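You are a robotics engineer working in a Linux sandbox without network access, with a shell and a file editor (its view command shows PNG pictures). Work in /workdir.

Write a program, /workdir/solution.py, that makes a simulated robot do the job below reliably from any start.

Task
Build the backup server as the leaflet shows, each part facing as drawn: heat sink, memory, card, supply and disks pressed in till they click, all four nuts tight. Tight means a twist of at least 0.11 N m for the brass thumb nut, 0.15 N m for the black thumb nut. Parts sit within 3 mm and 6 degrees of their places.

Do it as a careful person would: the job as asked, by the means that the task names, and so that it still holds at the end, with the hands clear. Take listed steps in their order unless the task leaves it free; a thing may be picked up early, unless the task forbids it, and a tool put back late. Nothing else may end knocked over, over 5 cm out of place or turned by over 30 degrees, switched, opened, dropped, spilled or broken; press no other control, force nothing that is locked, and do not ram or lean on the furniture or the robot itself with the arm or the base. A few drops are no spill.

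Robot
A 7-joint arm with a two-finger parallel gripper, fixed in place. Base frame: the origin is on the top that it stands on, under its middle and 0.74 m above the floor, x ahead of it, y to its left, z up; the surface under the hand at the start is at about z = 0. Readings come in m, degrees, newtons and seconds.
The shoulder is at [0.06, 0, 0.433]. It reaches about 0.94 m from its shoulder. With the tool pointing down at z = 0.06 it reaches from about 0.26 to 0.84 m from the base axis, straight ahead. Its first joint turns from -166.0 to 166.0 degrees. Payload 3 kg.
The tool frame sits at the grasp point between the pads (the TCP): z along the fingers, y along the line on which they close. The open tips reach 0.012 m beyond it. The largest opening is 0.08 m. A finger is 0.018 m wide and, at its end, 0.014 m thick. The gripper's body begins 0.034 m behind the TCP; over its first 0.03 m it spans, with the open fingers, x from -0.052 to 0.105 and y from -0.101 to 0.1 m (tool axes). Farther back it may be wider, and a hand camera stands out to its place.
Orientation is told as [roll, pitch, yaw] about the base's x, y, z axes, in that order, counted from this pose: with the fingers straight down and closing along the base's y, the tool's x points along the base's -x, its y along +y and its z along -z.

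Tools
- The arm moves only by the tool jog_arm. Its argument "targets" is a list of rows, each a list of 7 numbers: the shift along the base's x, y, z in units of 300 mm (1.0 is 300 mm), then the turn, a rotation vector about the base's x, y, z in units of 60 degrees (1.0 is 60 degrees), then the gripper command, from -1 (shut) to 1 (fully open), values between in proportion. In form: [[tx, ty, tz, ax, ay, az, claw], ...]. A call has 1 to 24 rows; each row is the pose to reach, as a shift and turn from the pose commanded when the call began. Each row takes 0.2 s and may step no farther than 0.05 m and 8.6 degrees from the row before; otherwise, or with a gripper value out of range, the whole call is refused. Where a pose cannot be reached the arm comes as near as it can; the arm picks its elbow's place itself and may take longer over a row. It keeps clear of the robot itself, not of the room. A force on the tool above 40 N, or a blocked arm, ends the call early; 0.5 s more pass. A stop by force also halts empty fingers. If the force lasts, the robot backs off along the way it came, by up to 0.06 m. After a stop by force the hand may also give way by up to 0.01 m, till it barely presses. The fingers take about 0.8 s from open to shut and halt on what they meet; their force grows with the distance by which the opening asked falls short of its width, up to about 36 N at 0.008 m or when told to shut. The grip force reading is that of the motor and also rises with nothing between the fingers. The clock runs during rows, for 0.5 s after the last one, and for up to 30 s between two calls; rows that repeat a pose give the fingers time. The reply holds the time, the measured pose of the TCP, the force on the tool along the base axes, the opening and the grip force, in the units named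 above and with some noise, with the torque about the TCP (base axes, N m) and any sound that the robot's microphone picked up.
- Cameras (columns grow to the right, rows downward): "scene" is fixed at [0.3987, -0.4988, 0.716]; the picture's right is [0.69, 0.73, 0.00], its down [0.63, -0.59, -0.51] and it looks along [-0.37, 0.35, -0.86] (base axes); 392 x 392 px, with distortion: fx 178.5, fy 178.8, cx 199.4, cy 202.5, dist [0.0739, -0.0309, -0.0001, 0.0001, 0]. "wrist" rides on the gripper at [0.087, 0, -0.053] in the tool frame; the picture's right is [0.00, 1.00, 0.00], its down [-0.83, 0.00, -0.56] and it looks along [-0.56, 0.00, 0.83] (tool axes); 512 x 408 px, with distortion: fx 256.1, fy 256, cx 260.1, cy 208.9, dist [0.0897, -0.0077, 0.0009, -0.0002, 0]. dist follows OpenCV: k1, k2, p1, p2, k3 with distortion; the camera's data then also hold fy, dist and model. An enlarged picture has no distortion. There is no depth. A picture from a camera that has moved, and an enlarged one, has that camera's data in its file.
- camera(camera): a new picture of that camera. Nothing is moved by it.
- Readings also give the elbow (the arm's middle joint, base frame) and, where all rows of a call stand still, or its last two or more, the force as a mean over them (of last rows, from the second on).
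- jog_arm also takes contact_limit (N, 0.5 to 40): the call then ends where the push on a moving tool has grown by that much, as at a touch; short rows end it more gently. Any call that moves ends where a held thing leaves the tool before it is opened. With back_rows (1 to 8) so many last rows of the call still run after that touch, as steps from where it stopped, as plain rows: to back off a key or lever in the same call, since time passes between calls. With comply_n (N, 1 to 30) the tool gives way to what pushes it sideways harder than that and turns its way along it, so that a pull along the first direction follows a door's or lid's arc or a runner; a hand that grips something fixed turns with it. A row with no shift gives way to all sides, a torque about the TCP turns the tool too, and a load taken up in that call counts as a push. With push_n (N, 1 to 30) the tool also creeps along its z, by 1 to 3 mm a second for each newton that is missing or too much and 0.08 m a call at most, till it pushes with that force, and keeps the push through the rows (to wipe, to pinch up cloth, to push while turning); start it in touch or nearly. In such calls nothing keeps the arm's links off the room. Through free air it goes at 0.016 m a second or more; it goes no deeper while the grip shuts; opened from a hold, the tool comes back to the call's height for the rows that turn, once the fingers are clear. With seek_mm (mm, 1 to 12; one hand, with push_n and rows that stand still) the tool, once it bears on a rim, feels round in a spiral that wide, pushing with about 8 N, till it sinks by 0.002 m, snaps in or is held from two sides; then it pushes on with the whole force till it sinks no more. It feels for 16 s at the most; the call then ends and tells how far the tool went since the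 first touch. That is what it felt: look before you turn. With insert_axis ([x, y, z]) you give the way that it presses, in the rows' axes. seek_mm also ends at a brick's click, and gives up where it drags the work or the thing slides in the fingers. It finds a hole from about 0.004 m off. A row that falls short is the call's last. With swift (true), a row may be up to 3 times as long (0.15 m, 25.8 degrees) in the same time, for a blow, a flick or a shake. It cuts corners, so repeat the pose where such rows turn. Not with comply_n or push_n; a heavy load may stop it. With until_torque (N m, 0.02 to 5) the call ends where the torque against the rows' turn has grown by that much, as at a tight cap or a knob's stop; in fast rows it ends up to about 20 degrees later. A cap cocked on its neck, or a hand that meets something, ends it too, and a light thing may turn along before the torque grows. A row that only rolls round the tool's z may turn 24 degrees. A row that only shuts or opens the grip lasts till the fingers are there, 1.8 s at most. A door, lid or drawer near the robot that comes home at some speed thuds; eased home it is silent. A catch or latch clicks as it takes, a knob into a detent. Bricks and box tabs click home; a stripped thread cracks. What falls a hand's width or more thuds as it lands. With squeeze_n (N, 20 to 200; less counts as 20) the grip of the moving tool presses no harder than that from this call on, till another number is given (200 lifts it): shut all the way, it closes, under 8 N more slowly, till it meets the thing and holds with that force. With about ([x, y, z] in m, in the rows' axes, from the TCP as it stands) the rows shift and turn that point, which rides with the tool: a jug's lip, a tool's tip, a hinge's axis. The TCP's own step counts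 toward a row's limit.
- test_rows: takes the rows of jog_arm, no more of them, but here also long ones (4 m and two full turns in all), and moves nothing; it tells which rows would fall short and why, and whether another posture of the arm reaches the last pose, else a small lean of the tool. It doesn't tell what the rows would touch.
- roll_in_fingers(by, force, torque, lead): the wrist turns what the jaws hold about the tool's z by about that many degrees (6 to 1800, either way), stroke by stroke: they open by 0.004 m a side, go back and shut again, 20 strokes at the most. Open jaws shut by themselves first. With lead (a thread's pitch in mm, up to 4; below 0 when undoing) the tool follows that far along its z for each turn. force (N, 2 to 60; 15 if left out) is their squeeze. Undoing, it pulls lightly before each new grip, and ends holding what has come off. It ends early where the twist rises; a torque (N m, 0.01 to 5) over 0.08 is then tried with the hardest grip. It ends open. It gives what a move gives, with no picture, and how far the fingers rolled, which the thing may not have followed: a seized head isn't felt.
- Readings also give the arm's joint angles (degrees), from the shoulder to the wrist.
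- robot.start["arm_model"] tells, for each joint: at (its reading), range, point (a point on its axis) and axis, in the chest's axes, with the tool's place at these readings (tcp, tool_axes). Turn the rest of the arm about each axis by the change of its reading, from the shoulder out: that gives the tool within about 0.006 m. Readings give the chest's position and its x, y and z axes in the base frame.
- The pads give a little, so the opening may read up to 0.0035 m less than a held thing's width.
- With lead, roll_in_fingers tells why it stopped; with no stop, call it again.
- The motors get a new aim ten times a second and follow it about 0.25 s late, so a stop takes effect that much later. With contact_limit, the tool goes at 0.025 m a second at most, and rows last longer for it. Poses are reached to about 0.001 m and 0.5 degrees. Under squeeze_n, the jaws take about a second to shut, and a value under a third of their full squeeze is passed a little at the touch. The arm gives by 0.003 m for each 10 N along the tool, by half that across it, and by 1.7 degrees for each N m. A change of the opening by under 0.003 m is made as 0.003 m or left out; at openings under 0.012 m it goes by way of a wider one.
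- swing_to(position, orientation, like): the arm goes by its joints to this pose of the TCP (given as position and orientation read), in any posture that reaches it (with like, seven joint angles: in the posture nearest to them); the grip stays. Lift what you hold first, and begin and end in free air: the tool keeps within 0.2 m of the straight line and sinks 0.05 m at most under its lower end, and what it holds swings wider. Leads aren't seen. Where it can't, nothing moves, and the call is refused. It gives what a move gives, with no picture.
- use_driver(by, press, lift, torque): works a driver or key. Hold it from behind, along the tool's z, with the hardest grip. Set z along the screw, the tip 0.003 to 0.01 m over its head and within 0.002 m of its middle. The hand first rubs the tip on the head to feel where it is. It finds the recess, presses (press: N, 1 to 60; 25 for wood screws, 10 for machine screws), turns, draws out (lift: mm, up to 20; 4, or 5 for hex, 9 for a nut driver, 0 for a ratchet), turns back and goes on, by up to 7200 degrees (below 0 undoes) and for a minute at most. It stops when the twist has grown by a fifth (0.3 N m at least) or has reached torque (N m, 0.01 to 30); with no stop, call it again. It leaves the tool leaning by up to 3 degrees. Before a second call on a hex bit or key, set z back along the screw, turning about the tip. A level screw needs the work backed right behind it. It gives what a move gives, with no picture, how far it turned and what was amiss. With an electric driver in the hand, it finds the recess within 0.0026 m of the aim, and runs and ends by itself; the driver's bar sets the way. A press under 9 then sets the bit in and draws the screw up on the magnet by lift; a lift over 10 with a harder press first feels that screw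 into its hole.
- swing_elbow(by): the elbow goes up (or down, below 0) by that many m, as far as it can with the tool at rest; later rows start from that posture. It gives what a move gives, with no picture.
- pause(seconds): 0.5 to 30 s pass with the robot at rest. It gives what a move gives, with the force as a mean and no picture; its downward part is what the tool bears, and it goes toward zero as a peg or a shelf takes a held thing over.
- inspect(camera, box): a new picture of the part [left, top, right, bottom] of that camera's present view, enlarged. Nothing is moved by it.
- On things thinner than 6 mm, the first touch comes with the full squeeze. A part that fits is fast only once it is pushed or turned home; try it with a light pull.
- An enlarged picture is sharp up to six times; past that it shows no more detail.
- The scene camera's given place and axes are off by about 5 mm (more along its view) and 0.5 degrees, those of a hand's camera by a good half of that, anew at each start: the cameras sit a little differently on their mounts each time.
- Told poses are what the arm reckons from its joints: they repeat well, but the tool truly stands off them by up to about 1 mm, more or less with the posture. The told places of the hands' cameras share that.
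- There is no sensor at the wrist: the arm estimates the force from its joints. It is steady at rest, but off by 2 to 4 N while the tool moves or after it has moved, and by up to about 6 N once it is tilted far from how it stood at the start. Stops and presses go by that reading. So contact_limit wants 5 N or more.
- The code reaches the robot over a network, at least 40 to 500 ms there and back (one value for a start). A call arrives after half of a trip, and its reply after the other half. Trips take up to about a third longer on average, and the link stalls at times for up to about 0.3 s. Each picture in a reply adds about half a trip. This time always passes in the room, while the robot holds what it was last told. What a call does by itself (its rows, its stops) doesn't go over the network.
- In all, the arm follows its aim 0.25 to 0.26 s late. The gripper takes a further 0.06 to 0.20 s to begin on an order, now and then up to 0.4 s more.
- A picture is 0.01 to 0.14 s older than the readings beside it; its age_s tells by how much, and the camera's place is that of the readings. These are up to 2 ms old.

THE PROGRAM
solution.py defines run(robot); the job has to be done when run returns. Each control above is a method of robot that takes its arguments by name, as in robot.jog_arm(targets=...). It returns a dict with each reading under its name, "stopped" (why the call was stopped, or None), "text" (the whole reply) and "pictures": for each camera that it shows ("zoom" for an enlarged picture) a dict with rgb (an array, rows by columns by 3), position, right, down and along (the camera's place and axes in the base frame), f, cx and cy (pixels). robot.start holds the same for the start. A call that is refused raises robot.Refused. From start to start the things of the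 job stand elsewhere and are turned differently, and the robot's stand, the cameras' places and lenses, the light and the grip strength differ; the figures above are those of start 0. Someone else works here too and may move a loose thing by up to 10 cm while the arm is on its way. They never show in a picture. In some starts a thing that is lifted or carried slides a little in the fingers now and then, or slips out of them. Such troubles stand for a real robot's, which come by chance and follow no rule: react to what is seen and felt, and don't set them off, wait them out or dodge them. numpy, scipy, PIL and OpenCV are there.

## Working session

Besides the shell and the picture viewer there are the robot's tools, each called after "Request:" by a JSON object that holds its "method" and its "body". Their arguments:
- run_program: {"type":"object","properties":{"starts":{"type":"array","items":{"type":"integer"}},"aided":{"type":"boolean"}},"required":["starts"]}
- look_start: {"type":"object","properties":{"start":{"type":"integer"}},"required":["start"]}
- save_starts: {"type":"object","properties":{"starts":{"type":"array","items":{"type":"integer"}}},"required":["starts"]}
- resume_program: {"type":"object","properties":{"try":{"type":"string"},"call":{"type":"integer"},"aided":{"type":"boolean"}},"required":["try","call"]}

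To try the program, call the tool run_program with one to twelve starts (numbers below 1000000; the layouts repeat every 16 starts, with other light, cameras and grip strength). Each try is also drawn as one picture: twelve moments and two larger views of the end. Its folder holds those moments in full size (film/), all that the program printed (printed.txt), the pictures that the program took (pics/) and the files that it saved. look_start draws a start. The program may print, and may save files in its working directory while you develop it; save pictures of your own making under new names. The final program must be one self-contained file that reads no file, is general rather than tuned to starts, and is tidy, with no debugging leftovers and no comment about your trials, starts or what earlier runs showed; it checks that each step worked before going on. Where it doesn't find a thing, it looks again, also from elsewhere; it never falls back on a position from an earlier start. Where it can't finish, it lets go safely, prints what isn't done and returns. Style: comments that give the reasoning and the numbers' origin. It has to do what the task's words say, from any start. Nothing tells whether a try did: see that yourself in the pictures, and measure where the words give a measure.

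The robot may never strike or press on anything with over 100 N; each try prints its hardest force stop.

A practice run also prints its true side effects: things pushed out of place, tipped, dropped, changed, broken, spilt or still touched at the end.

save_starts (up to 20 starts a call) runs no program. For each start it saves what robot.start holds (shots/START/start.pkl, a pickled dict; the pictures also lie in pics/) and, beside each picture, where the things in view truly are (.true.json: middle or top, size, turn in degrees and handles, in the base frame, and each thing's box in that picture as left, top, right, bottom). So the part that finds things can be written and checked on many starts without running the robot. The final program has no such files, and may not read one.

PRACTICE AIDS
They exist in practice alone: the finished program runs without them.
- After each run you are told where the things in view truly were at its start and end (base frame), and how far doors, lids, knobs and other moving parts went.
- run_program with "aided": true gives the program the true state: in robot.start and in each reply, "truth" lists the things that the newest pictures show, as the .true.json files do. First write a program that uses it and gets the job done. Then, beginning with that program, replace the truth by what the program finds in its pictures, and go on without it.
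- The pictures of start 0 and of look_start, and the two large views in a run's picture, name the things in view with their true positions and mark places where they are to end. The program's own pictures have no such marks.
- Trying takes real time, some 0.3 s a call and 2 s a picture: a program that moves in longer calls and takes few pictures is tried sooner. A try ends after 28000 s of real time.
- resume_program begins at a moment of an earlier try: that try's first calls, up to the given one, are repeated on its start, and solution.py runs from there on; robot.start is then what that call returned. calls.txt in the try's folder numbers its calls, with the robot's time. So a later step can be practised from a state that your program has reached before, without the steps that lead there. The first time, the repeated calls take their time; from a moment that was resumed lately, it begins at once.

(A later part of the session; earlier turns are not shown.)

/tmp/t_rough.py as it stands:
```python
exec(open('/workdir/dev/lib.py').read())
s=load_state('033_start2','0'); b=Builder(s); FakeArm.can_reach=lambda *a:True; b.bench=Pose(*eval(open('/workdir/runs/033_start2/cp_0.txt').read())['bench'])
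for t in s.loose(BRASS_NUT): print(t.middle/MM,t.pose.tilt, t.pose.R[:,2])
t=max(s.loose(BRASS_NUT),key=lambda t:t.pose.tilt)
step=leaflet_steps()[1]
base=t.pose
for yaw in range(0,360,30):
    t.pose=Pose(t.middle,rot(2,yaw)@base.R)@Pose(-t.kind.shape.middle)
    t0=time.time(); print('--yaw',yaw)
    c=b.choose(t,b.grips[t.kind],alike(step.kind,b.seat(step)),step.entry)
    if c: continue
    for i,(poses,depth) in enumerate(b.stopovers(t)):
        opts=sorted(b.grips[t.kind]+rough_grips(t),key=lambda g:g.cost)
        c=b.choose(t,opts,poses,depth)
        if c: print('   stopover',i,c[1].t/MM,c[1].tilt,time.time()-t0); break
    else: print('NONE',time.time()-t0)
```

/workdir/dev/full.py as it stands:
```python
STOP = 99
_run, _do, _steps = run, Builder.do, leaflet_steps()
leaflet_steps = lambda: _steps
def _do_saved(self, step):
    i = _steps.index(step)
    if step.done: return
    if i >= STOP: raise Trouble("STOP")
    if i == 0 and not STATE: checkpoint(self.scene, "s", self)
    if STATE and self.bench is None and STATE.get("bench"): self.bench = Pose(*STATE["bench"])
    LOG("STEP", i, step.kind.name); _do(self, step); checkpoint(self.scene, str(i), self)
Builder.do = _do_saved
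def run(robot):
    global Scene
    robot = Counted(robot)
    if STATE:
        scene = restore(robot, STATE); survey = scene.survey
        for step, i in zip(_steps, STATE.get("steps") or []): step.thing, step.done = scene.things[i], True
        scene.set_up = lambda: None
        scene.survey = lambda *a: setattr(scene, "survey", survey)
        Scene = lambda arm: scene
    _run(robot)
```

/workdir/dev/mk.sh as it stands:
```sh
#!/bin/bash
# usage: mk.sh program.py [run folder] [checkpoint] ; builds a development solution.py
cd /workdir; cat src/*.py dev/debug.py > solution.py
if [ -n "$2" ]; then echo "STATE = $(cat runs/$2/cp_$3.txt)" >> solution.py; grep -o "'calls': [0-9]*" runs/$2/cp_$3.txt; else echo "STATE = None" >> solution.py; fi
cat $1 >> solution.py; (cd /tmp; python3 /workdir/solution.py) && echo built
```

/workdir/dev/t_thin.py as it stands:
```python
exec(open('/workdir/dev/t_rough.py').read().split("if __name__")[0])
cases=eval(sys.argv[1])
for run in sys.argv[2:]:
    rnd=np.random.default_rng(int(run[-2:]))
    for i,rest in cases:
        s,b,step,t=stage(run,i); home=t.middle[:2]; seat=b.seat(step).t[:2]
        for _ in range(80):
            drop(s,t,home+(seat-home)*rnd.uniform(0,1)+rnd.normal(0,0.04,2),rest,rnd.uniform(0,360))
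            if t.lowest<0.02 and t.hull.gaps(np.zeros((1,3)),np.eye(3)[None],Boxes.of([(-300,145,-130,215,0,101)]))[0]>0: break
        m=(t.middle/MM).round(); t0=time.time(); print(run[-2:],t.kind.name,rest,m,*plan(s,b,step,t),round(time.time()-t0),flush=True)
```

```bash
cd /workdir && sed -n "500,528p" runs/041_start48/log.txt | cut -c1-190; grep -v test_rows runs/041_start48/trace.txt | awk '$1>=1240 && $1<=1278' | sed 's/ T \[[^]]*\]//; s/roll:.*//; s/mean force[^/]*//' | cut -c1-170
```

```text
  closer v170 2 0.61 0.61 [297.   2.  40.] -96 90
  examine ['v170', 'v171'] card [0.31, 0.29, 0.19, 0.28, 0.27, 0.29, 0.2, 0.28, 0.27, 0.3, 0.14, 0.25, 0.14, 0.09, 0.15, 0.14, 0.16, 0.22, 0.15, 0.18] [295.81   2.15  18.42] 85 0.00
  closer v170 2 0.39 0.39 [299.   2.  39.] 85 4
  examine ['v170', 'v171'] card [0.6, 0.6, 0.25, 0.29, 0.3, 0.58, 0.25, 0.28, 0.3, 0.58, 0.24, 0.32, 0.17, 0.15, 0.16, 0.29, 0.17, 0.12, 0.16, 0.3] [273.85   4.35  40.32] -96 90.00
  closer v170 2 0.60 0.60 [297.   2.  40.] -96 90
choose card 0.76 cost 2.28 width 13.80 lean 48 yaw 179 1303
swing [  66.   22.  -73.  156. -149.  -23.   75.] 6
  examine ['v170', 'v171', 'v172'] card [0.54, 0.54, 0.0, 0.08, 0.1, 0.52, 0.0, 0.08, 0.1, 0.52, 0.26, 0.26, 0.0, 0.16, 0.13, 0.25, 0.0, 0.1, 0.12, 0.26] [273.81   4.32  40.57] -96 89.90
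pick card off plan [-0.1  -0.28  0.3 ] [-0.44 -0.05 -0.57]
    settle [ 0.27 -0.31  0.13] [ 0.09  0.2  -0.09]
  gripped 13.20 [-0.17 -0.09  0.55]
  load v173 0.75 [0.34 0.24 1.12] [-0.25  0.38  0.42]
  depth -0.29 0.94
    settle [-0.35 -0.03  0.09] [ 0.06  0.14 -0.17]
  lowered [ 0.35 -0.03  0.71] [1.2 1.5 1.1]
choose card 5.93 cost 0.00 width 13.80 lean 0 yaw -179 4
  examine ['v174'] card [0.21, 0.22, 0.18, 0.18, 0.1, 0.08, 0.08, 0.08] [302.78 195.24   8.26] -91 0.80
swing [ -12.   -6.   62.  173.   27.   11. -155.] 6
  examine ['v175'] card [0.08, 0.04, 0.04, 0.04, 0.12, 0.05, 0.04, 0.04] [291.41 191.97   7.88] 88 0.00
swing [  -1.   13.   52.  155.  146.  -19. -130.] 6
  examine ['v176'] card [0.21, 0.23, 0.22, 0.22, 0.25, 0.21, 0.2, 0.19] [293.91 194.31   7.88] -91 0.00
TROUBLE 1281 the card is no longer where it was
   edges 34 10524
  examine ['v177', 'v178'] card [0.67, 0.67, 0.18, 0.21, 0.18, 0.21, 0.38, 0.4, 0.09, 0.12, 0.18, 0.19] [293.11 195.66   8.86] -92 30.00
  closer v177 2 0.68 0.57 [293. 184.  29.] -92 30
  examine ['v177', 'v178'] card [0.66, 0.66, 0.19, 0.21, 0.18, 0.13, 0.39, 0.38, 0.09, 0.17, 0.18, 0.19] [293.11 195.99   9.07] -91 30.50
  closer v177 2 0.68 0.58 [293. 184.  29.] -91 30
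  examine ['v177', 'v178'] card [0.21, 0.11, 0.09, 0.1, 0.08, 0.09, 0.1, 0.08, 0.1, 0.11, 0.08, 0.07, 0.07, 0.07, 0.09, 0.07] [296.93 196.33  10.37] -89 21.50
  closer v177 2 0.25 0.23 [293. 194.  32.] -91 0
1240 jog_arm 2 {} t 2409.7 [272.4 194.7  50.4] [0.7, 48.6, 178.8] F [1.3, 1.4, 0.7] w 0.0192 0.1 q [  55   35    6  158 -125   58   11] | / 
1241 jog_arm 6 {} t 2411.7 [257.6 195.4  63.6] [0.7, 48.6, 178.8] F [0.7, -0.7, 0.1] w 0.0192 0.1 q [  56   32    8  160 -122   58   10] | 
1242 jog_arm 3 {} t 2412.9 [244.3 196.   75.7] [0.7, 48.6, 178.8] F [2.3, -0.6, 0.4] w 0.0192 0.0 q [  56   29   10  162 -119   58    9] | out of reach, approached as far
1244 jog_arm 5 {} t 2415.1 [244.2 196.1 135. ] [0.7, 48.6, 178.8] F [1.7, -1.2, 1.7] w 0.0192 0.1 q [  55   12   11  169 -113   51    0] | / 
1245 jog_arm 2 {} t 2416.8 [244.2 196.1 134.9] [0.7, 48.6, 178.8] F [1.7, -1.3, 1.7] w 0.0234 0.0 q [  55   12   11  169 -113   51    0] | / 
1247 jog_arm 11 {} t 2420.7 [280.9 194.  100.1] [-0.1, 0.0, 178.7] F [-0.3, -1.8, 1.5] w 0.0234 0.0 q [ 50  23 -22 163 -60 -10 -90] | 
1249 jog_arm 3 {} t 2422.3 [280.9 194.  100.2] [-0.1, 0.0, 178.7] F [-0.3, -1.9, 1.5] w 0.0234 0.1 q [ 50  23 -22 163 -60 -10 -90] | / 
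1250 v174
1252 jog_arm 6 {} t 2427.2 [280.7 193.3 180.5] [0.2, 0.1, 178.7] F [1.4, -0.4, -0.9] w 0.0234 0.1 q [ -12   -6   62  173   27   11 -155] | / 
1259 swing_to 0 {} t 2430.6 [319.5 244.1 207.2] [-13.3, 0.8, 148.9] F [1.2, -1.3, 0.6] w 0.0234 0.0 q [  -2   -1   58  166   56    1 -150] | 
1260 swing_to 0 {} t 2432.3 [330.8 262.8 223.6] [-18.9, -6.1, 118.8] F [1.6, -1.8, 0.3] w 0.0234 0.0 q [   0    3   60  159   87   -7 -147] | 
1261 swing_to 0 {} t 2433.9 [299.6 267.9 225.2] [-13.6, -11.7, 87.1] F [0.2, -0.4, 0.9] w 0.0234 0.0 q [   4    8   62  153  114  -16 -138] | 
1262 swing_to 0 {} t 2435.5 [264.5 180.3 189.7] [-2.3, -4.7, 46.2] F [0.8, 0.2, 0.6] w 0.0234 0.1 q [   3   11   52  155  139  -18 -133] | 
1263 swing_to 0 {} t 2436.7 [246.  162.8 182.9] [0.0, -0.9, 33.4] F [1.0, -0.8, 0.6] w 0.0234 0.1 q [  -1   13   52  155  146  -19 -130] | 
1265 v175
1272 swing_to 0 {} t 2442.5 [308.1 123.  208.1] [11.7, -12.9, -19.5] F [-1.3, -1.5, 0.3] w 0.0234 0.0 q [  -4   -3   40  160  159   -6 -105] | 
1273 swing_to 0 {} t 2444.1 [341.7 102.1 230.8] [24.9, -12.5, -46.4] F [-0.5, -0.9, -0.6] w 0.0234 0.1 q [ -6 -11  37 163 159   1 -83] | 
1274 swing_to 0 {} t 2445.8 [390.9 151.8 239.9] [31.9, -11.3, -30.1] F [0.5, -1.5, -0.4] w 0.0234 0.0 q [  6  -7  26 160 130  11 -68] | 
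1275 swing_to 0 {} t 2447.5 [401.  214.  241.3] [34.4, -5.4, -11.4] F [0.6, 0.3, 0.3] w 0.0234 0.1 q [ 10  -4  24 158  98  22 -50] | 
1276 swing_to 0 {} t 2449.2 [373.7 258.4 229.7] [31.5, 3.3, 7.6] F [1.2, -0.1, 0.8] w 0.0234 0.1 q [ 10   0  25 155  70  31 -34] | 
1277 swing_to 0 {} t 2451.0 [333.9 260.6 209.9] [22.0, 15.2, 23.8] F [-0.3, -1.6, 0.7] w 0.0234 0.1 q [ 32   4   5 152  39  41 -18] | 
1278 swing_to 0 {} t 2452.7 [314.6 217.7 192. ] [4.3, 27.4, 32.9] F [-1.1, -0.4, -0.1] w 0.0234 0.0 q [ 43   7  -5 149   9  51  -2] | 
```

```bash
cd /workdir && export OPENBLAS_NUM_THREADS=1; cat dev/t_smoke.py | cut -c1-200 | head -30; dev/mk.sh dev/full.py; python3 dev/lint.py solution.py | grep -v ^unused; timeout 500 python3 dev/t_thin.py "[(1,'on +x'),(5,'on +y'),(7,'on +x'),(9,'on +x'),(18,'on +x')]" 040_start36
```

```text
exec(open('/workdir/dev/lib.py').read())
_calls=[0]
run='038_start3'; s=load_state(run,'0'); b=Builder(s)
def ld(n,thing=None):
    v=loadv(f'/workdir/runs/{run}/v{n:03d}.pkl'); v.screens=v.screens[:1]+s.screens()[1:]; return v
s.arm.width=0; s.arm.set_opening=lambda *a:None; s.go_look=lambda *a:True
s.things=[t for t in s.things if t.kind is not SUPPLY or s.lost.append(t)]
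q=itertools.cycle([59,63]); s.quarters=lambda:[ld(n+k) for n in [next(q)] for k in range(4)]
c=itertools.cycle([59,63])
def cu(points,m,sought=None):
    n=next(c); return max((ld(n+k) for k in range(4)),key=lambda v:v.shows(v.project(points)).sum())
s.close_up=cu
s.find_again(SUPPLY,[s.lost[0].pose]); print([(t.kind.name,(t.middle/MM).round(),round(t.pose.tilt)) for t in s.things if t.views],[k.name for k in s.missing()])
# the in-hand correction
for run,n in (('038_start14',100),('038_start15',104),('036_start0',71),('038_start15',125)):
    v=loadv(f'/workdir/runs/{run}/v{n:03d}.pkl'); s=offline_scene(v); s.arm=FakeArm(); b=Builder(s); s.arm.pose=v.tool; s.arm.width=v.width; s.arm.has_lost_load=False
    t=min(s.things[1:],key=lambda t:norm(t.middle-v.tool.t)); v.screens=[x for x in v.screens if x[1] is not t.pose]; p0=t.pose
    b.held=t; b.taken=t.pose.inv@v.tool; b.grip=Grip(b.taken,v.width); s.close_up=lambda *a:v; b.look_at_load(); print('=>',(p0.inv@t.pose).t/MM)
built
once Y
36 brass thumb nut on +x [185. 187.   9.] False ['STUCK', 204, 260] 27
36 memory module on +y [289. 231.  18.] True ['on +y(c2.0 w69 z56)', 'SEAT(c2.3 w68 z18)'] 10
36 card on +x [229. 197.  15.] True ['on +x(c3.5 w53 z56)', 'holder(c2.3 w44 z8)', 'SEAT(c0.0 w14 z18)'] 18
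36 fan on +x [ 240. -312.   26.] True ['on +x(c2.1 w50 z8)', 'upright(c2.5 w51 z48)', 'SEAT(c1.0 w15 z8)'] 66
36 black thumb nut on +x [ 102. -225.   19.] True ['SEAT(c2.5 w22 z119)'] 4
```

```bash
cd /workdir && export OPENBLAS_NUM_THREADS=1; rm -rf src_042; cp -r src src_042; (nohup python3 dev/t_thin.py "[(1,'on +x'),(2,'on +x'),(3,'upright'),(4,'on +x'),(5,'on +y'),(6,'on -y'),(7,'on +x'),(9,'on +x'),(10,'on +x'),(18,'on +x')]" 040_start33 040_start34 040_start37 040_start39 040_start40 040_start41 040_start45 040_start46 > /tmp/odd.txt 2>&1 &)
```

```text
(no output)
```

Request:
{"method": "run_program", "body": {"starts": [65,66,68,69,70,71,72,73,74,75,77,78]}}

```text
start 65: the program ran to its end; ended at 2465 s after 1253 calls; force stops 1, the hardest at 40 N; side effects: none; picture: runs/042_start65/film.png
truly, at the start (base frame, m): server chassis middle [0.32, -0.035, 0.065], turned -87.0 degrees; mainboard middle [0.365, 0.335, 0.02], turned -90.0 degrees; processor middle [0.21, 0.365, 0.019], turned -90.0 degrees; cooling fan middle [0.275, -0.255, 0.033], turned -90.0 degrees; cooling fan middle [0.275, -0.31, 0.033], turned -90.0 degrees; clamp bar middle [0.325, -0.468, 0.013], turned -90.0 degrees; brass thumb nut middle [0.205, 0.23, 0.019], turned -90.0 degrees; brass thumb nut middle [0.111, 0.333, 0.009], turned -69.0 degrees; heat sink middle [0.21, 0.295, 0.024], turned -90.0 degrees; memory module middle [0.41, 0.195, 0.023], turned -90.0 degrees; memory module middle [0.36, 0.195, 0.023], turned -90.0 degrees; network card middle [0.295, 0.195, 0.031], turned -90.0 degrees; power supply middle [0.187, -0.298, 0.028], turned -90.0 degrees; hard disk middle [0.391, -0.275, 0.068], turned -90.0 degrees; hard disk middle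 [0.345, -0.275, 0.068], turned -90.0 degrees; hard disk middle [0.437, -0.275, 0.068], turned -90.0 degrees
truly, at the end (base frame, m): server chassis middle [0.318, -0.034, 0.065], turned -88.0 degrees; mainboard middle [0.282, 0.046, 0.026], turned -88.0 degrees; cooling fan middle [0.37, -0.045, 0.033], turned -88.0 degrees; cooling fan middle [0.27, -0.048, 0.033], turned -88.0 degrees; clamp bar middle [0.322, -0.11, 0.114], turned -88.0 degrees; brass thumb nut middle [0.23, 0.098, 0.029], turned -175.0 degrees; brass thumb nut middle [0.328, -0.005, 0.029], turned 4.0 degrees; heat sink middle [0.253, 0.013, 0.04], turned -88.0 degrees; memory module middle [0.309, 0.063, 0.033], turned -88.0 degrees; memory module middle [0.332, 0.064, 0.033], turned -88.0 degrees; network card middle [0.276, 0.098, 0.041], turned -88.0 degrees; power supply middle [0.389, 0.054, 0.028], turned -88.0 degrees; hard disk middle [0.388, -0.132, 0.068], turned -88.0 degrees; hard disk middle [0.284, -0.135, 0.068], turned -88.0 degrees; hard disk middle [0.258, -0.136, 0.068], turned -88.0 degrees; hard disk middle [0.31, -0.134, 0.068], turned -87.0 degrees
The server is built.

start 66: the program ran to its end; ended at 2645 s after 1428 calls; force stops 0; side effects: none; picture: runs/042_start66/film.png
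truly, at the start (base frame, m): server chassis middle [0.319, 0.002, 0.065], turned -93.0 degrees; mainboard middle [0.365, 0.385, 0.02], turned -90.0 degrees; processor middle [0.21, 0.415, 0.019], turned -90.0 degrees; cooling fan middle [0.275, -0.205, 0.033], turned -90.0 degrees; cooling fan middle [0.275, -0.26, 0.033], turned -90.0 degrees; clamp bar middle [0.396, -0.408, 0.013], turned -101.0 degrees; brass thumb nut middle [0.104, 0.244, 0.009], turned -39.0 degrees; brass thumb nut middle [0.205, 0.23, 0.019], turned -90.0 degrees; heat sink middle [0.21, 0.345, 0.024], turned -90.0 degrees; memory module middle [0.41, 0.245, 0.023], turned -90.0 degrees; memory module middle [0.36, 0.245, 0.023], turned -90.0 degrees; network card middle [0.295, 0.245, 0.031], turned -90.0 degrees; power supply middle [0.187, -0.248, 0.028], turned -90.0 degrees; hard disk middle [0.391, -0.225, 0.068], turned -90.0 degrees; hard disk middle [0.345, -0.225, 0.068], turned -90.0 degrees; hard disk middle [0.437, -0.225, 0.068], turned -90.0 degrees
truly, at the end (base frame, m): server chassis middle [0.319, 0.0, 0.065], turned -93.0 degrees; mainboard middle [0.29, 0.085, 0.027], turned -93.0 degrees; cooling fan middle [0.37, -0.014, 0.033], turned -93.0 degrees; cooling fan middle [0.271, -0.01, 0.033], turned -93.0 degrees; clamp bar middle [0.317, -0.077, 0.114], turned -93.0 degrees; brass thumb nut middle [0.331, 0.029, 0.029], turned -69.0 degrees; brass thumb nut middle [0.242, 0.139, 0.029], turned -160.0 degrees; heat sink middle [0.258, 0.054, 0.04], turned -93.0 degrees; memory module middle [0.318, 0.099, 0.033], turned -93.0 degrees; memory module middle [0.341, 0.098, 0.033], turned -93.0 degrees; network card middle [0.288, 0.137, 0.041], turned -93.0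 degrees; power supply middle [0.398, 0.082, 0.028], turned -93.0 degrees; hard disk middle [0.329, -0.1, 0.068], turned -92.0 degrees; hard disk middle [0.277, -0.098, 0.068], turned -92.0 degrees; hard disk middle [0.381, -0.103, 0.068], turned -93.0 degrees; hard disk middle [0.303, -0.099, 0.068], turned -93.0 degrees
processor: the part slipped out of the fingers
The server is built.

start 68: the program ran to its end; ended at 2931 s after 1397 calls; force stops 1, the hardest at 47 N; side effects: none; picture: runs/042_start68/film.png
truly, at the start (base frame, m): server chassis middle [0.276, 0.01, 0.065], turned -90.0 degrees; mainboard middle [0.315, 0.385, 0.02], turned -90.0 degrees; cooling fan middle [0.225, -0.205, 0.033], turned -90.0 degrees; cooling fan middle [0.245, -0.345, 0.033], turned -64.0 degrees; clamp bar middle [0.275, -0.418, 0.013], turned -90.0 degrees; heat sink middle [0.052, 0.283, 0.016], turned 89.0 degrees; memory module middle [0.36, 0.245, 0.023], turned -90.0 degrees; power supply middle [0.137, -0.248, 0.028], turned -90.0 degrees; hard disk middle [0.341, -0.225, 0.068], turned -90.0 degrees; hard disk middle [0.295, -0.225, 0.068], turned -90.0 degrees; hard disk middle [0.387, -0.225, 0.068], turned -90.0 degrees; hard disk middle [0.387, -0.33, 0.068], turned -90.0 degrees; hard disk middle [0.341, -0.33, 0.068], turned -90.0 degrees; hard disk middle [0.295, -0.33, 0.068], turned -90.0 degrees; black thumb nut middle [0.189, -0.324, 0.017], turned 148.0 degrees; black thumb nut middle [0.077, -0.345, 0.009], turned 19.0 degrees
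truly, at the end (base frame, m): server chassis middle [0.278, 0.013, 0.065], turned -92.0 degrees; mainboard middle [0.248, 0.096, 0.027], turned -92.0 degrees; cooling fan middle [0.329, 0.0, 0.033], turned -92.0 degrees; cooling fan middle [0.229, 0.003, 0.033], turned 88.0 degrees; clamp bar middle [0.277, -0.063, 0.114], turned -92.0 degrees; brass thumb nut middle [0.199, 0.151, 0.029], turned -136.0 degrees; brass thumb nut middle [0.29, 0.042, 0.029], turned -98.0 degrees; heat sink middle [0.217, 0.065, 0.04], turned 88.0 degrees; memory module middle [0.299, 0.111, 0.033], turned -92.0 degrees; memory module middle [0.276, 0.111, 0.033], turned -92.0 degrees; network card middle [0.245, 0.148, 0.041], turned -91.0 degrees; power supply middle [0.355, 0.096, 0.028], turned -92.0 degrees; hard disk middle [0.342, -0.089, 0.068], turned -91.0 degrees; hard disk middle [0.238, -0.085, 0.068], turned -92.0 degrees; hard disk middle [0.264, -0.086, 0.068], turned -92.0 degrees; hard disk middle [0.212, -0.085, 0.068], turned -93.0 degrees
blue disk: found no clear way to [ 0.426 -0.347  0.156]
The server is built.

start 69: the program ran to its end; ended at 2839 s after 1384 calls; force stops 0; side effects: none; picture: runs/042_start69/film.png
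truly, at the start (base frame, m): server chassis middle [0.32, -0.042, 0.065], turned -94.0 degrees; mainboard middle [0.365, 0.335, 0.02], turned -90.0 degrees; processor middle [0.21, 0.365, 0.019], turned -90.0 degrees; cooling fan middle [0.275, -0.255, 0.033], turned -90.0 degrees; cooling fan middle [0.275, -0.31, 0.033], turned -90.0 degrees; clamp bar middle [0.388, -0.468, 0.013], turned -93.0 degrees; brass thumb nut middle [0.113, 0.349, 0.009], turned 108.0 degrees; brass thumb nut middle [0.111, 0.242, 0.009], turned -139.0 degrees; heat sink middle [0.21, 0.295, 0.024], turned -90.0 degrees; memory module middle [0.41, 0.195, 0.023], turned -90.0 degrees; memory module middle [0.36, 0.195, 0.023], turned -90.0 degrees; network card middle [0.295, 0.195, 0.031], turned -90.0 degrees; power supply middle [0.187, -0.298, 0.028], turned -90.0 degrees; hard disk middle [0.391, -0.275, 0.068], turned -90.0 degrees; hard disk middle [0.345, -0.275, 0.068], turned -90.0 degrees; hard disk middle [0.437, -0.275, 0.068], turned -90.0 degrees
truly, at the end (base frame, m): server chassis middle [0.322, -0.044, 0.065], turned -94.0 degrees; mainboard middle [0.294, 0.041, 0.026], turned -94.0 degrees; cooling fan middle [0.373, -0.059, 0.033], turned -94.0 degrees; cooling fan middle [0.272, -0.053, 0.033], turned -94.0 degrees; clamp bar middle [0.319, -0.121, 0.114], turned -94.0 degrees; brass thumb nut middle [0.247, 0.096, 0.029], turned -1.0 degrees; brass thumb nut middle [0.334, -0.016, 0.029], turned 15.0 degrees; heat sink middle [0.262, 0.011, 0.04], turned -94.0 degrees; memory module middle [0.346, 0.053, 0.033], turned -94.0 degrees; memory module middle [0.323, 0.055, 0.033], turned -93.0 degrees; network card middle [0.293, 0.093, 0.041], turned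 -94.0 degrees; power supply middle [0.402, 0.036, 0.028], turned -94.0 degrees; hard disk middle [0.33, -0.145, 0.068], turned -94.0 degrees; hard disk middle [0.278, -0.141, 0.068], turned -93.0 degrees; hard disk middle [0.382, -0.148, 0.068], turned -94.0 degrees; hard disk middle [0.252, -0.14, 0.068], turned -94.0 degrees
brass thumb nut: the brass thumb nut is no longer where it was
black thumb nut: the arm stopped in a stroke: stopped in row 11: the arm was blocked (arm near the robot's body); the commanded pose is now the measured one
black thumb nut: found no clear way to [ 0.229 -0.114  0.197]
The server is built.

start 70: the program ran to its end; ended at 2644 s after 1349 calls; force stops 0; side effects: none; picture: runs/042_start70/film.png
truly, at the start (base frame, m): server chassis middle [0.314, 0.056, 0.065], turned -93.0 degrees; mainboard middle [0.366, 0.439, 0.02], turned -90.0 degrees; processor middle [0.21, 0.468, 0.019], turned -90.0 degrees; cooling fan middle [0.275, -0.155, 0.033], turned -90.0 degrees; cooling fan middle [0.275, -0.21, 0.033], turned -90.0 degrees; clamp bar middle [0.368, -0.366, 0.013], turned 79.0 degrees; brass thumb nut middle [0.112, 0.279, 0.009], turned -104.0 degrees; brass thumb nut middle [0.207, 0.283, 0.019], turned -90.0 degrees; heat sink middle [0.211, 0.398, 0.024], turned -90.0 degrees; memory module middle [0.412, 0.299, 0.023], turned -90.0 degrees; memory module middle [0.362, 0.299, 0.023], turned -90.0 degrees; network card middle [0.297, 0.298, 0.031], turned -90.0 degrees; power supply middle [0.187, -0.198, 0.028], turned -90.0 degrees; hard disk middle [0.391, -0.175, 0.068], turned -90.0 degrees; hard disk middle [0.345, -0.175, 0.068], turned -90.0 degrees; hard disk middle [0.437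, -0.175, 0.068], turned -90.0 degrees
truly, at the end (base frame, m): server chassis middle [0.314, 0.056, 0.065], turned -94.0 degrees; mainboard middle [0.287, 0.14, 0.027], turned -93.0 degrees; cooling fan middle [0.365, 0.041, 0.033], turned -94.0 degrees; cooling fan middle [0.265, 0.047, 0.033], turned -94.0 degrees; clamp bar middle [0.311, -0.02, 0.114], turned 86.0 degrees; brass thumb nut middle [0.327, 0.084, 0.029], turned -126.0 degrees; brass thumb nut middle [0.24, 0.196, 0.029], turned -70.0 degrees; heat sink middle [0.255, 0.11, 0.04], turned -94.0 degrees; memory module middle [0.316, 0.154, 0.033], turned -94.0 degrees; memory module middle [0.339, 0.153, 0.033], turned -94.0 degrees; network card middle [0.286, 0.192, 0.041], turned -94.0 degrees; power supply middle [0.394, 0.136, 0.028], turned -94.0 degrees; hard disk middle [0.322, -0.045, 0.068], turned -94.0 degrees; hard disk middle [0.27, -0.041, 0.068], turned -94.0 degrees; hard disk middle [0.374, -0.048, 0.068], turned -93.0 degrees; hard disk middle [0.296, -0.043, 0.068], turned -95.0 degrees
The server is built.

start 71: the program ran to its end; ended at 5386 s after 3249 calls; force stops 4, the hardest at 43 N; side effects: none; picture: runs/042_start71/film.png
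truly, at the start (base frame, m): server chassis middle [0.276, 0.013, 0.065], turned -91.0 degrees; mainboard middle [0.315, 0.385, 0.02], turned -90.0 degrees; processor middle [0.16, 0.415, 0.019], turned -90.0 degrees; cooling fan middle [0.225, -0.205, 0.033], turned -90.0 degrees; cooling fan middle [0.263, -0.351, 0.033], turned 13.0 degrees; clamp bar middle [0.275, -0.418, 0.013], turned -90.0 degrees; brass thumb nut middle [0.089, 0.408, 0.012], turned -67.0 degrees; brass thumb nut middle [0.155, 0.23, 0.019], turned -90.0 degrees; heat sink middle [0.16, 0.345, 0.024], turned -90.0 degrees; memory module middle [0.36, 0.245, 0.023], turned -90.0 degrees; memory module middle [0.31, 0.245, 0.023], turned -90.0 degrees; network card middle [0.245, 0.245, 0.031], turned -90.0 degrees; power supply middle [0.06, -0.343, 0.026], turned -12.0 degrees; hard disk middle [0.341, -0.225, 0.068], turned -90.0 degrees; hard disk middle [0.295, -0.225, 0.068], turned -90.0 degrees; hard disk middle [0.387, -0.225, 0.068], turned -90.0 degrees
truly, at the end (base frame, m): server chassis middle [0.275, 0.027, 0.065], turned -90.0 degrees; mainboard middle [0.241, 0.109, 0.026], turned -90.0 degrees; cooling fan middle [0.227, 0.015, 0.033], turned 90.0 degrees; cooling fan middle [0.327, 0.016, 0.033], turned -90.0 degrees; clamp bar middle [0.276, -0.05, 0.114], turned -90.0 degrees; brass thumb nut middle [0.286, 0.056, 0.029], turned -30.0 degrees; brass thumb nut middle [0.192, 0.163, 0.029], turned -135.0 degrees; heat sink middle [0.211, 0.077, 0.04], turned -90.0 degrees; memory module middle [0.292, 0.125, 0.033], turned -90.0 degrees; memory module middle [0.269, 0.125, 0.033], turned -90.0 degrees; network card middle [0.237, 0.161, 0.041], turned -90.0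 degrees; power supply middle [0.35, 0.112, 0.028], turned -90.0 degrees; hard disk middle [0.341, -0.073, 0.068], turned -90.0 degrees; hard disk middle [0.237, -0.072, 0.068], turned -90.0 degrees; hard disk middle [0.263, -0.073, 0.068], turned -90.0 degrees; hard disk middle [0.289, -0.073, 0.068], turned -90.0 degrees
mainboard: the part slipped out of the fingers
mainboard: the part slipped out of the fingers
brass thumb nut: the fingers did not close on the brass thumb nut
brass thumb nut: the brass thumb nut is no longer where it was
processor: the processor is not seen in the fingers
processor: the processor is not seen in the fingers
processor: the processor has slid in the fingers
memory module: the memory module had to be taken out of a tight spot
memory module: the memory module had to be moved to get a grip on it
blue disk: the part slipped out of the fingers
blue disk: the arm stopped on its way: out of reach
blue disk: the blue disk has slid in the fingers
blue disk: the part slipped out of the fingers
blue disk: the blue disk had to be taken out of a tight spot
black thumb nut: the arm stopped in a stroke: stopped in row 11: the force on the tool passed its limit at 43 N (the readings are from after the stop); the commanded pose is now the measured one
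The server is built.
Not seen in place at the end: clamp bar

start 72: the program ran to its end; ended at 2913 s after 1415 calls; force stops 1, the hardest at 40 N; side effects: none; picture: runs/042_start72/film.png
truly, at the start (base frame, m): server chassis middle [0.349, -0.105, 0.065], turned -135.0 degrees; mainboard middle [0.636, 0.12, 0.02], turned -135.0 degrees; processor middle [0.548, 0.251, 0.019], turned -135.0 degrees; cooling fan middle [0.156, -0.233, 0.033], turned -135.0 degrees; cooling fan middle [0.072, -0.33, 0.033], turned -170.0 degrees; clamp bar middle [0.04, -0.419, 0.013], turned -135.0 degrees; brass thumb nut middle [0.359, 0.237, 0.009], turned 113.0 degrees; brass thumb nut middle [0.336, 0.205, 0.009], turned 5.0 degrees; heat sink middle [0.498, 0.202, 0.024], turned -135.0 degrees; memory module middle [0.569, -0.01, 0.023], turned -135.0 degrees; memory module middle [0.534, 0.025, 0.023], turned -135.0 degrees; network card middle [0.488, 0.071, 0.031], turned -135.0 degrees; power supply middle [0.063, -0.202, 0.028], turned -135.0 degrees; hard disk middle [0.224, -0.329, 0.068], turned -135.0 degrees; hard disk middle [0.191, -0.297, 0.068], turned -135.0 degrees; hard disk middle [0.256, -0.362, 0.068], turned -135.0 degrees
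truly, at the end (base frame, m): server chassis middle [0.347, -0.103, 0.065], turned -134.0 degrees; mainboard middle [0.38, -0.021, 0.027], turned -135.0 degrees; cooling fan middle [0.376, -0.148, 0.033], turned -134.0 degrees; cooling fan middle [0.304, -0.078, 0.033], turned 44.0 degrees; clamp bar middle [0.295, -0.159, 0.114], turned -134.0 degrees; brass thumb nut middle [0.375, -0.09, 0.029], turned 62.0 degrees; brass thumb nut middle [0.382, 0.052, 0.029], turned -28.0 degrees; heat sink middle [0.336, -0.022, 0.04], turned -134.0 degrees; memory module middle [0.411, -0.029, 0.033], turned -135.0 degrees; memory module middle [0.428, -0.045, 0.033], turned -134.0 degrees; network card middle [0.414, 0.019, 0.041], turned -135.0 degrees; power supply middle [0.46, -0.095, 0.028], turned -134.0 degrees; hard disk middle [0.269, -0.166, 0.068], turned -134.0 degrees; hard disk middle [0.25, -0.148, 0.068], turned -134.0 degrees; hard disk middle [0.232, -0.13, 0.068], turned -135.0 degrees; hard disk middle [0.287, -0.185, 0.068], turned -134.0 degrees
The server is built.

start 73: the program ran to its end; ended at 6720 s after 31065 calls; force stops 1, the hardest at 40 N; side effects: none; picture: runs/042_start73/film.png
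truly, at the start (base frame, m): server chassis middle [0.263, -0.053, 0.065], turned -89.0 degrees; mainboard middle [0.315, 0.335, 0.02], turned -90.0 degrees; processor middle [0.16, 0.365, 0.019], turned -90.0 degrees; cooling fan middle [0.236, -0.391, 0.033], turned -137.0 degrees; cooling fan middle [0.225, -0.31, 0.033], turned -90.0 degrees; clamp bar middle [0.275, -0.468, 0.013], turned -90.0 degrees; brass thumb nut middle [0.155, 0.23, 0.019], turned -90.0 degrees; brass thumb nut middle [0.052, 0.321, 0.009], turned -16.0 degrees; heat sink middle [0.16, 0.295, 0.024], turned -90.0 degrees; memory module middle [0.36, 0.195, 0.023], turned -90.0 degrees; memory module middle [0.31, 0.195, 0.023], turned -90.0 degrees; network card middle [0.245, 0.195, 0.031], turned -90.0 degrees; hard disk middle [0.341, -0.275, 0.068], turned -90.0 degrees; hard disk middle [0.295, -0.275, 0.068], turned -90.0 degrees; hard disk middle [0.387, -0.275, 0.068], turned -90.0 degrees; hard disk middle [0.387, -0.38, 0.068], turned -90.0 degrees
truly, at the end (base frame, m): server chassis middle [0.263, -0.054, 0.065], turned -88.0 degrees; mainboard middle [0.227, 0.027, 0.027], turned -88.0 degrees; processor middle [0.32, 0.388, 0.011], turned 180.0 degrees; cooling fan middle [0.236, -0.391, 0.033], turned -137.0 degrees; cooling fan middle [0.225, -0.31, 0.033], turned -90.0 degrees; clamp bar middle [0.275, -0.468, 0.013], turned -90.0 degrees; brass thumb nut middle [0.175, 0.078, 0.029], turned -146.0 degrees; brass thumb nut middle [0.273, -0.025, 0.029], turned 29.0 degrees; heat sink middle [0.16, 0.295, 0.024], turned -90.0 degrees; memory module middle [0.36, 0.195, 0.023], turned -90.0 degrees; memory module middle [0.31, 0.195, 0.023], turned -90.0 degrees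; network card middle [0.245, 0.195, 0.031], turned -90.0 degrees; hard disk middle [0.341, -0.275, 0.068], turned -90.0 degrees; hard disk middle [0.295, -0.275, 0.068], turned -90.0 degrees; hard disk middle [0.387, -0.275, 0.068], turned -90.0 degrees; hard disk middle [0.387, -0.38, 0.068], turned -90.0 degrees
mainboard: the mainboard has slid in the fingers
brass thumb nut: the part slipped out of the fingers
processor: the processor has slid in the fingers
processor: the processor has slid in the fingers
processor: the processor has slid in the fingers
processor: the processor had to be moved to get a grip on it
processor: the part slipped out of the fingers
processor: the processor had to be moved to get a grip on it
processor: the part slipped out of the fingers
processor: the fingers did not close on the processor
processor: the part slipped out of the fingers
processor: the part slipped out of the fingers
processor: the part slipped out of the fingers
processor: the processor had to be moved to get a grip on it
Stopped: the processor is not to be found
Not done: processor, heat sink, memory module, memory module, card, power supply, fan, fan, blue disk, orange disk, blue disk, blue disk, orange disk, blue disk, clamp bar, black thumb nut, black thumb nut

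start 74: the program ran to its end; ended at 3042 s after 1731 calls; force stops 0; side effects: none; picture: runs/042_start74/film.png
truly, at the start (base frame, m): server chassis middle [0.32, 0.015, 0.065], turned -85.0 degrees; mainboard middle [0.365, 0.385, 0.02], turned -90.0 degrees; cooling fan middle [0.3, -0.352, 0.033], turned 105.0 degrees; cooling fan middle [0.275, -0.299, 0.033], turned -70.0 degrees; clamp bar middle [0.325, -0.418, 0.013], turned -90.0 degrees; brass thumb nut middle [0.088, 0.299, 0.009], turned 80.0 degrees; memory module middle [0.41, 0.245, 0.023], turned -90.0 degrees; memory module middle [0.36, 0.245, 0.023], turned -90.0 degrees; network card middle [0.295, 0.245, 0.031], turned -90.0 degrees; power supply middle [0.187, -0.248, 0.028], turned -90.0 degrees; hard disk middle [0.391, -0.225, 0.068], turned -90.0 degrees; hard disk middle [0.345, -0.225, 0.068], turned -90.0 degrees; hard disk middle [0.437, -0.225, 0.068], turned -90.0 degrees; hard disk middle [0.437, -0.33, 0.068], turned -90.0 degrees; hard disk middle [0.391, -0.33, 0.068], turned -90.0 degrees; hard disk middle [0.345, -0.33, 0.068], turned -90.0 degrees
truly, at the end (base frame, m): server chassis middle [0.317, 0.02, 0.065], turned -86.0 degrees; mainboard middle [0.278, 0.101, 0.027], turned -86.0 degrees; cooling fan middle [0.37, 0.012, 0.033], turned 94.0 degrees; cooling fan middle [0.27, 0.005, 0.033], turned -86.0 degrees; clamp bar middle [0.325, -0.055, 0.114], turned -86.0 degrees; brass thumb nut middle [0.326, 0.05, 0.029], turned 59.0 degrees; brass thumb nut middle [0.225, 0.149, 0.029], turned -153.0 degrees; heat sink middle [0.251, 0.066, 0.04], turned -86.0 degrees; memory module middle [0.328, 0.12, 0.033], turned -86.0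 degrees; memory module middle [0.305, 0.118, 0.033], turned -86.0 degrees; network card middle [0.271, 0.152, 0.041], turned -86.0 degrees; power supply middle [0.386, 0.11, 0.028], turned -86.0 degrees; hard disk middle [0.391, -0.075, 0.068], turned -86.0 degrees; hard disk middle [0.287, -0.082, 0.068], turned -86.0 degrees; hard disk middle [0.313, -0.08, 0.068], turned -86.0 degrees; hard disk middle [0.261, -0.084, 0.068], turned -86.0 degrees
brass thumb nut: the brass thumb nut is no longer where it was
memory module: the part slipped out of the fingers
memory module: the memory module is not seen in the fingers
memory module: the memory module is not seen in the fingers
blue disk: the part slipped out of the fingers
blue disk: the part slipped out of the fingers
The server is built.

start 75: the program ran to its end; ended at 2548 s after 1461 calls; force stops 1, the hardest at 40 N; side effects: none; picture: runs/042_start75/film.png
truly, at the start (base frame, m): server chassis middle [0.337, -0.055, 0.065], turned -91.0 degrees; mainboard middle [0.363, 0.345, 0.02], turned -89.0 degrees; processor middle [0.208, 0.374, 0.019], turned -89.0 degrees; cooling fan middle [0.302, -0.287, 0.033], turned 60.0 degrees; cooling fan middle [0.286, -0.384, 0.033], turned -108.0 degrees; clamp bar middle [0.355, -0.471, 0.013], turned -96.0 degrees; brass thumb nut middle [0.204, 0.239, 0.019], turned -89.0 degrees; brass thumb nut middle [0.205, 0.189, 0.019], turned -89.0 degrees; heat sink middle [0.209, 0.304, 0.024], turned -89.0 degrees; memory module middle [0.41, 0.206, 0.023], turned -89.0 degrees; memory module middle [0.36, 0.205, 0.023], turned -89.0 degrees; network card middle [0.295, 0.205, 0.031], turned -89.0 degrees; power supply middle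 [0.187, -0.298, 0.028], turned -90.0 degrees; hard disk middle [0.391, -0.275, 0.068], turned -90.0 degrees; hard disk middle [0.345, -0.275, 0.068], turned -90.0 degrees; hard disk middle [0.437, -0.275, 0.068], turned -90.0 degrees
truly, at the end (base frame, m): server chassis middle [0.336, -0.055, 0.065], turned -92.0 degrees; mainboard middle [0.305, 0.029, 0.027], turned -92.0 degrees; cooling fan middle [0.387, -0.069, 0.033], turned 88.0 degrees; cooling fan middle [0.287, -0.065, 0.033], turned 88.0 degrees; clamp bar middle [0.335, -0.131, 0.114], turned -92.0 degrees; brass thumb nut middle [0.257, 0.083, 0.029], turned -41.0 degrees; brass thumb nut middle [0.347, -0.026, 0.029], turned -83.0 degrees; heat sink middle [0.274, -0.002, 0.04], turned -92.0 degrees; memory module middle [0.357, 0.044, 0.033], turned -92.0 degrees; memory module middle [0.334, 0.044, 0.033], turned -92.0 degrees; network card middle [0.303, 0.081, 0.041], turned -92.0 degrees; power supply middle [0.413, 0.028, 0.028], turned -92.0 degrees; hard disk middle [0.399, -0.157, 0.068], turned -92.0 degrees; hard disk middle [0.296, -0.153, 0.068], turned -91.0 degrees; hard disk middle [0.348, -0.155, 0.068], turned -92.0 degrees; hard disk middle [0.322, -0.154, 0.068], turned -92.0 degrees
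heat sink: the heat sink is no longer where it was
black thumb nut: the black thumb nut had to be taken out of a tight spot
black thumb nut: the chassis is not seen where it was
The server is built.

start 77: the program ran to its end; ended at 3895 s after 1753 calls; force stops 0; side effects: none; picture: runs/042_start77/film.png
truly, at the start (base frame, m): server chassis middle [0.271, -0.001, 0.065], turned -87.0 degrees; mainboard middle [0.315, 0.391, 0.02], turned -91.0 degrees; processor middle [0.16, 0.425, 0.019], turned -91.0 degrees; cooling fan middle [0.225, -0.205, 0.033], turned -90.0 degrees; cooling fan middle [0.263, -0.312, 0.033], turned 177.0 degrees; clamp bar middle [0.275, -0.418, 0.013], turned -90.0 degrees; brass thumb nut middle [0.04, 0.312, 0.009], turned -70.0 degrees; brass thumb nut middle [0.151, 0.241, 0.019], turned -91.0 degrees; heat sink middle [0.159, 0.355, 0.024], turned -91.0 degrees; memory module middle [0.356, 0.25, 0.023], turned -91.0 degrees; memory module middle [0.306, 0.252, 0.023], turned -91.0 degrees; network card middle [0.241, 0.253, 0.031], turned -91.0 degrees; hard disk middle [0.341, -0.225, 0.068], turned -90.0 degrees; hard disk middle [0.295, -0.225, 0.068], turned -90.0 degrees; hard disk middle [0.387, -0.225, 0.068], turned -90.0 degrees; hard disk middle [0.387, -0.33, 0.068], turned -90.0 degrees
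truly, at the end (base frame, m): server chassis middle [0.27, 0.002, 0.065], turned -87.0 degrees; mainboard middle [0.231, 0.081, 0.026], turned -87.0 degrees; cooling fan middle [0.321, -0.007, 0.033], turned -87.0 degrees; cooling fan middle [0.222, -0.013, 0.033], turned 93.0 degrees; clamp bar middle [0.276, -0.074, 0.114], turned -87.0 degrees; brass thumb nut middle [0.279, 0.031, 0.029], turned -120.0 degrees; brass thumb nut middle [0.179, 0.132, 0.029], turned -155.0 degrees; heat sink middle [0.203, 0.048, 0.04], turned -87.0 degrees; memory module middle [0.258, 0.099, 0.033], turned -87.0 degrees; memory module middle [0.281, 0.1, 0.033], turned -87.0 degrees; network card middle [0.224, 0.133, 0.041], turned -87.0 degrees; power supply middle [0.34, 0.091, 0.028], turned -87.0 degrees; hard disk middle [0.341, -0.095, 0.068], turned -87.0 degrees; hard disk middle [0.237, -0.1, 0.068], turned -87.0 degrees; hard disk middle [0.289, -0.097, 0.068], turned -87.0 degrees; hard disk middle [0.212, -0.101, 0.068], turned -87.0 degrees
brass thumb nut: the brass thumb nut is no longer where it was
orange disk: the part slipped out of the fingers
The server is built.

start 78: the program ran to its end; ended at 3614 s after 1748 calls; force stops 1, the hardest at 51 N; side effects: none; picture: runs/042_start78/film.png
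truly, at the start (base frame, m): server chassis middle [0.273, 0.022, 0.065], turned -89.0 degrees; mainboard middle [0.315, 0.385, 0.02], turned -90.0 degrees; cooling fan middle [0.225, -0.205, 0.033], turned -90.0 degrees; cooling fan middle [0.246, -0.295, 0.033], turned 127.0 degrees; clamp bar middle [0.262, -0.427, 0.013], turned -103.0 degrees; heat sink middle [0.018, 0.345, 0.016], turned 143.0 degrees; memory module middle [0.36, 0.245, 0.023], turned -90.0 degrees; memory module middle [0.31, 0.245, 0.023], turned -90.0 degrees; network card middle [0.245, 0.245, 0.031], turned -90.0 degrees; power supply middle [0.137, -0.248, 0.028], turned -90.0 degrees; hard disk middle [0.341, -0.225, 0.068], turned -90.0 degrees; hard disk middle [0.295, -0.225, 0.068], turned -90.0 degrees; hard disk middle [0.387, -0.225, 0.068], turned -90.0 degrees; hard disk middle [0.387, -0.33, 0.068], turned -90.0 degrees; hard disk middle [0.341, -0.33, 0.068], turned -90.0 degrees; hard disk middle [0.295, -0.33, 0.068], turned -90.0 degrees
truly, at the end (base frame, m): server chassis middle [0.275, 0.025, 0.065], turned -90.0 degrees; mainboard middle [0.242, 0.107, 0.026], turned -90.0 degrees; cooling fan middle [0.327, 0.012, 0.033], turned -90.0 degrees; cooling fan middle [0.227, 0.013, 0.033], turned -90.0 degrees; clamp bar middle [0.276, -0.051, 0.114], turned -90.0 degrees; brass thumb nut middle [0.285, 0.054, 0.029], turned 78.0 degrees; brass thumb nut middle [0.191, 0.16, 0.029], turned -162.0 degrees; heat sink middle [0.211, 0.075, 0.04], turned 90.0 degrees; memory module middle [0.27, 0.123, 0.033], turned -90.0 degrees; memory module middle [0.293, 0.123, 0.033], turned -91.0 degrees; network card middle [0.238, 0.159, 0.041], turned -90.0 degrees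; power supply middle [0.349, 0.11, 0.028], turned -90.0 degrees; hard disk middle [0.342, -0.075, 0.068], turned -90.0 degrees; hard disk middle [0.316, -0.075, 0.068], turned -90.0 degrees; hard disk middle [0.29, -0.075, 0.068], turned -90.0 degrees; hard disk middle [0.212, -0.075, 0.068], turned -90.0 degrees
brass thumb nut: the brass thumb nut is not down on its seat yet
blue disk: the fingers met something beside the blue disk
The server is built.
```

```bash
cd /workdir; cat /tmp/odd.txt | cut -c1-150 | awk '{print}' | grep -c True; grep -v True /tmp/odd.txt | cut -c1-150; ls runs/042_start73 | grep -v "^v" | head -20; cat dev/where.py | cut -c1-200
```

```text
78
37 black thumb nut on +x [199. -99.  29.] False ['STUCK', 338, 445] 47
45 memory module on +y [303. 187.   2.] odd ['ODD(c4.0 w73 z18)', 1, 13] 20
calls.txt
cp_0.txt
cp_1.txt
cp_2.txt
cp_s.txt
film
film.png
log.txt
pics
printed.txt
solution.py
trace.txt
exec(open('/workdir/dev/lib.py').read())
# usage: where.py run first last : things whose true place differs from all known ones, in these views
run=sys.argv[1]; seen={}
for i in range(int(sys.argv[2]),int(sys.argv[3])+1):
    r=pickle.load(open(f'/workdir/runs/{run}/v{i:03d}.pkl','rb'))
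    for t in r['truth'] or []:
        if t['name'] not in NAMES or t['name']=='server chassis': continue
        if not any(norm(Pose(p,R)@BYNAME[n].shape.middle-t['centre'])<0.009 for n,p,R in r['things']):
            seen.setdefault((t['name'],tuple(t['centre']),t['yaw'],t['tilt'],tuple(t['foot_top_z'])),[]).append(i)
for k,v in seen.items(): print(*k,v[:12])
```

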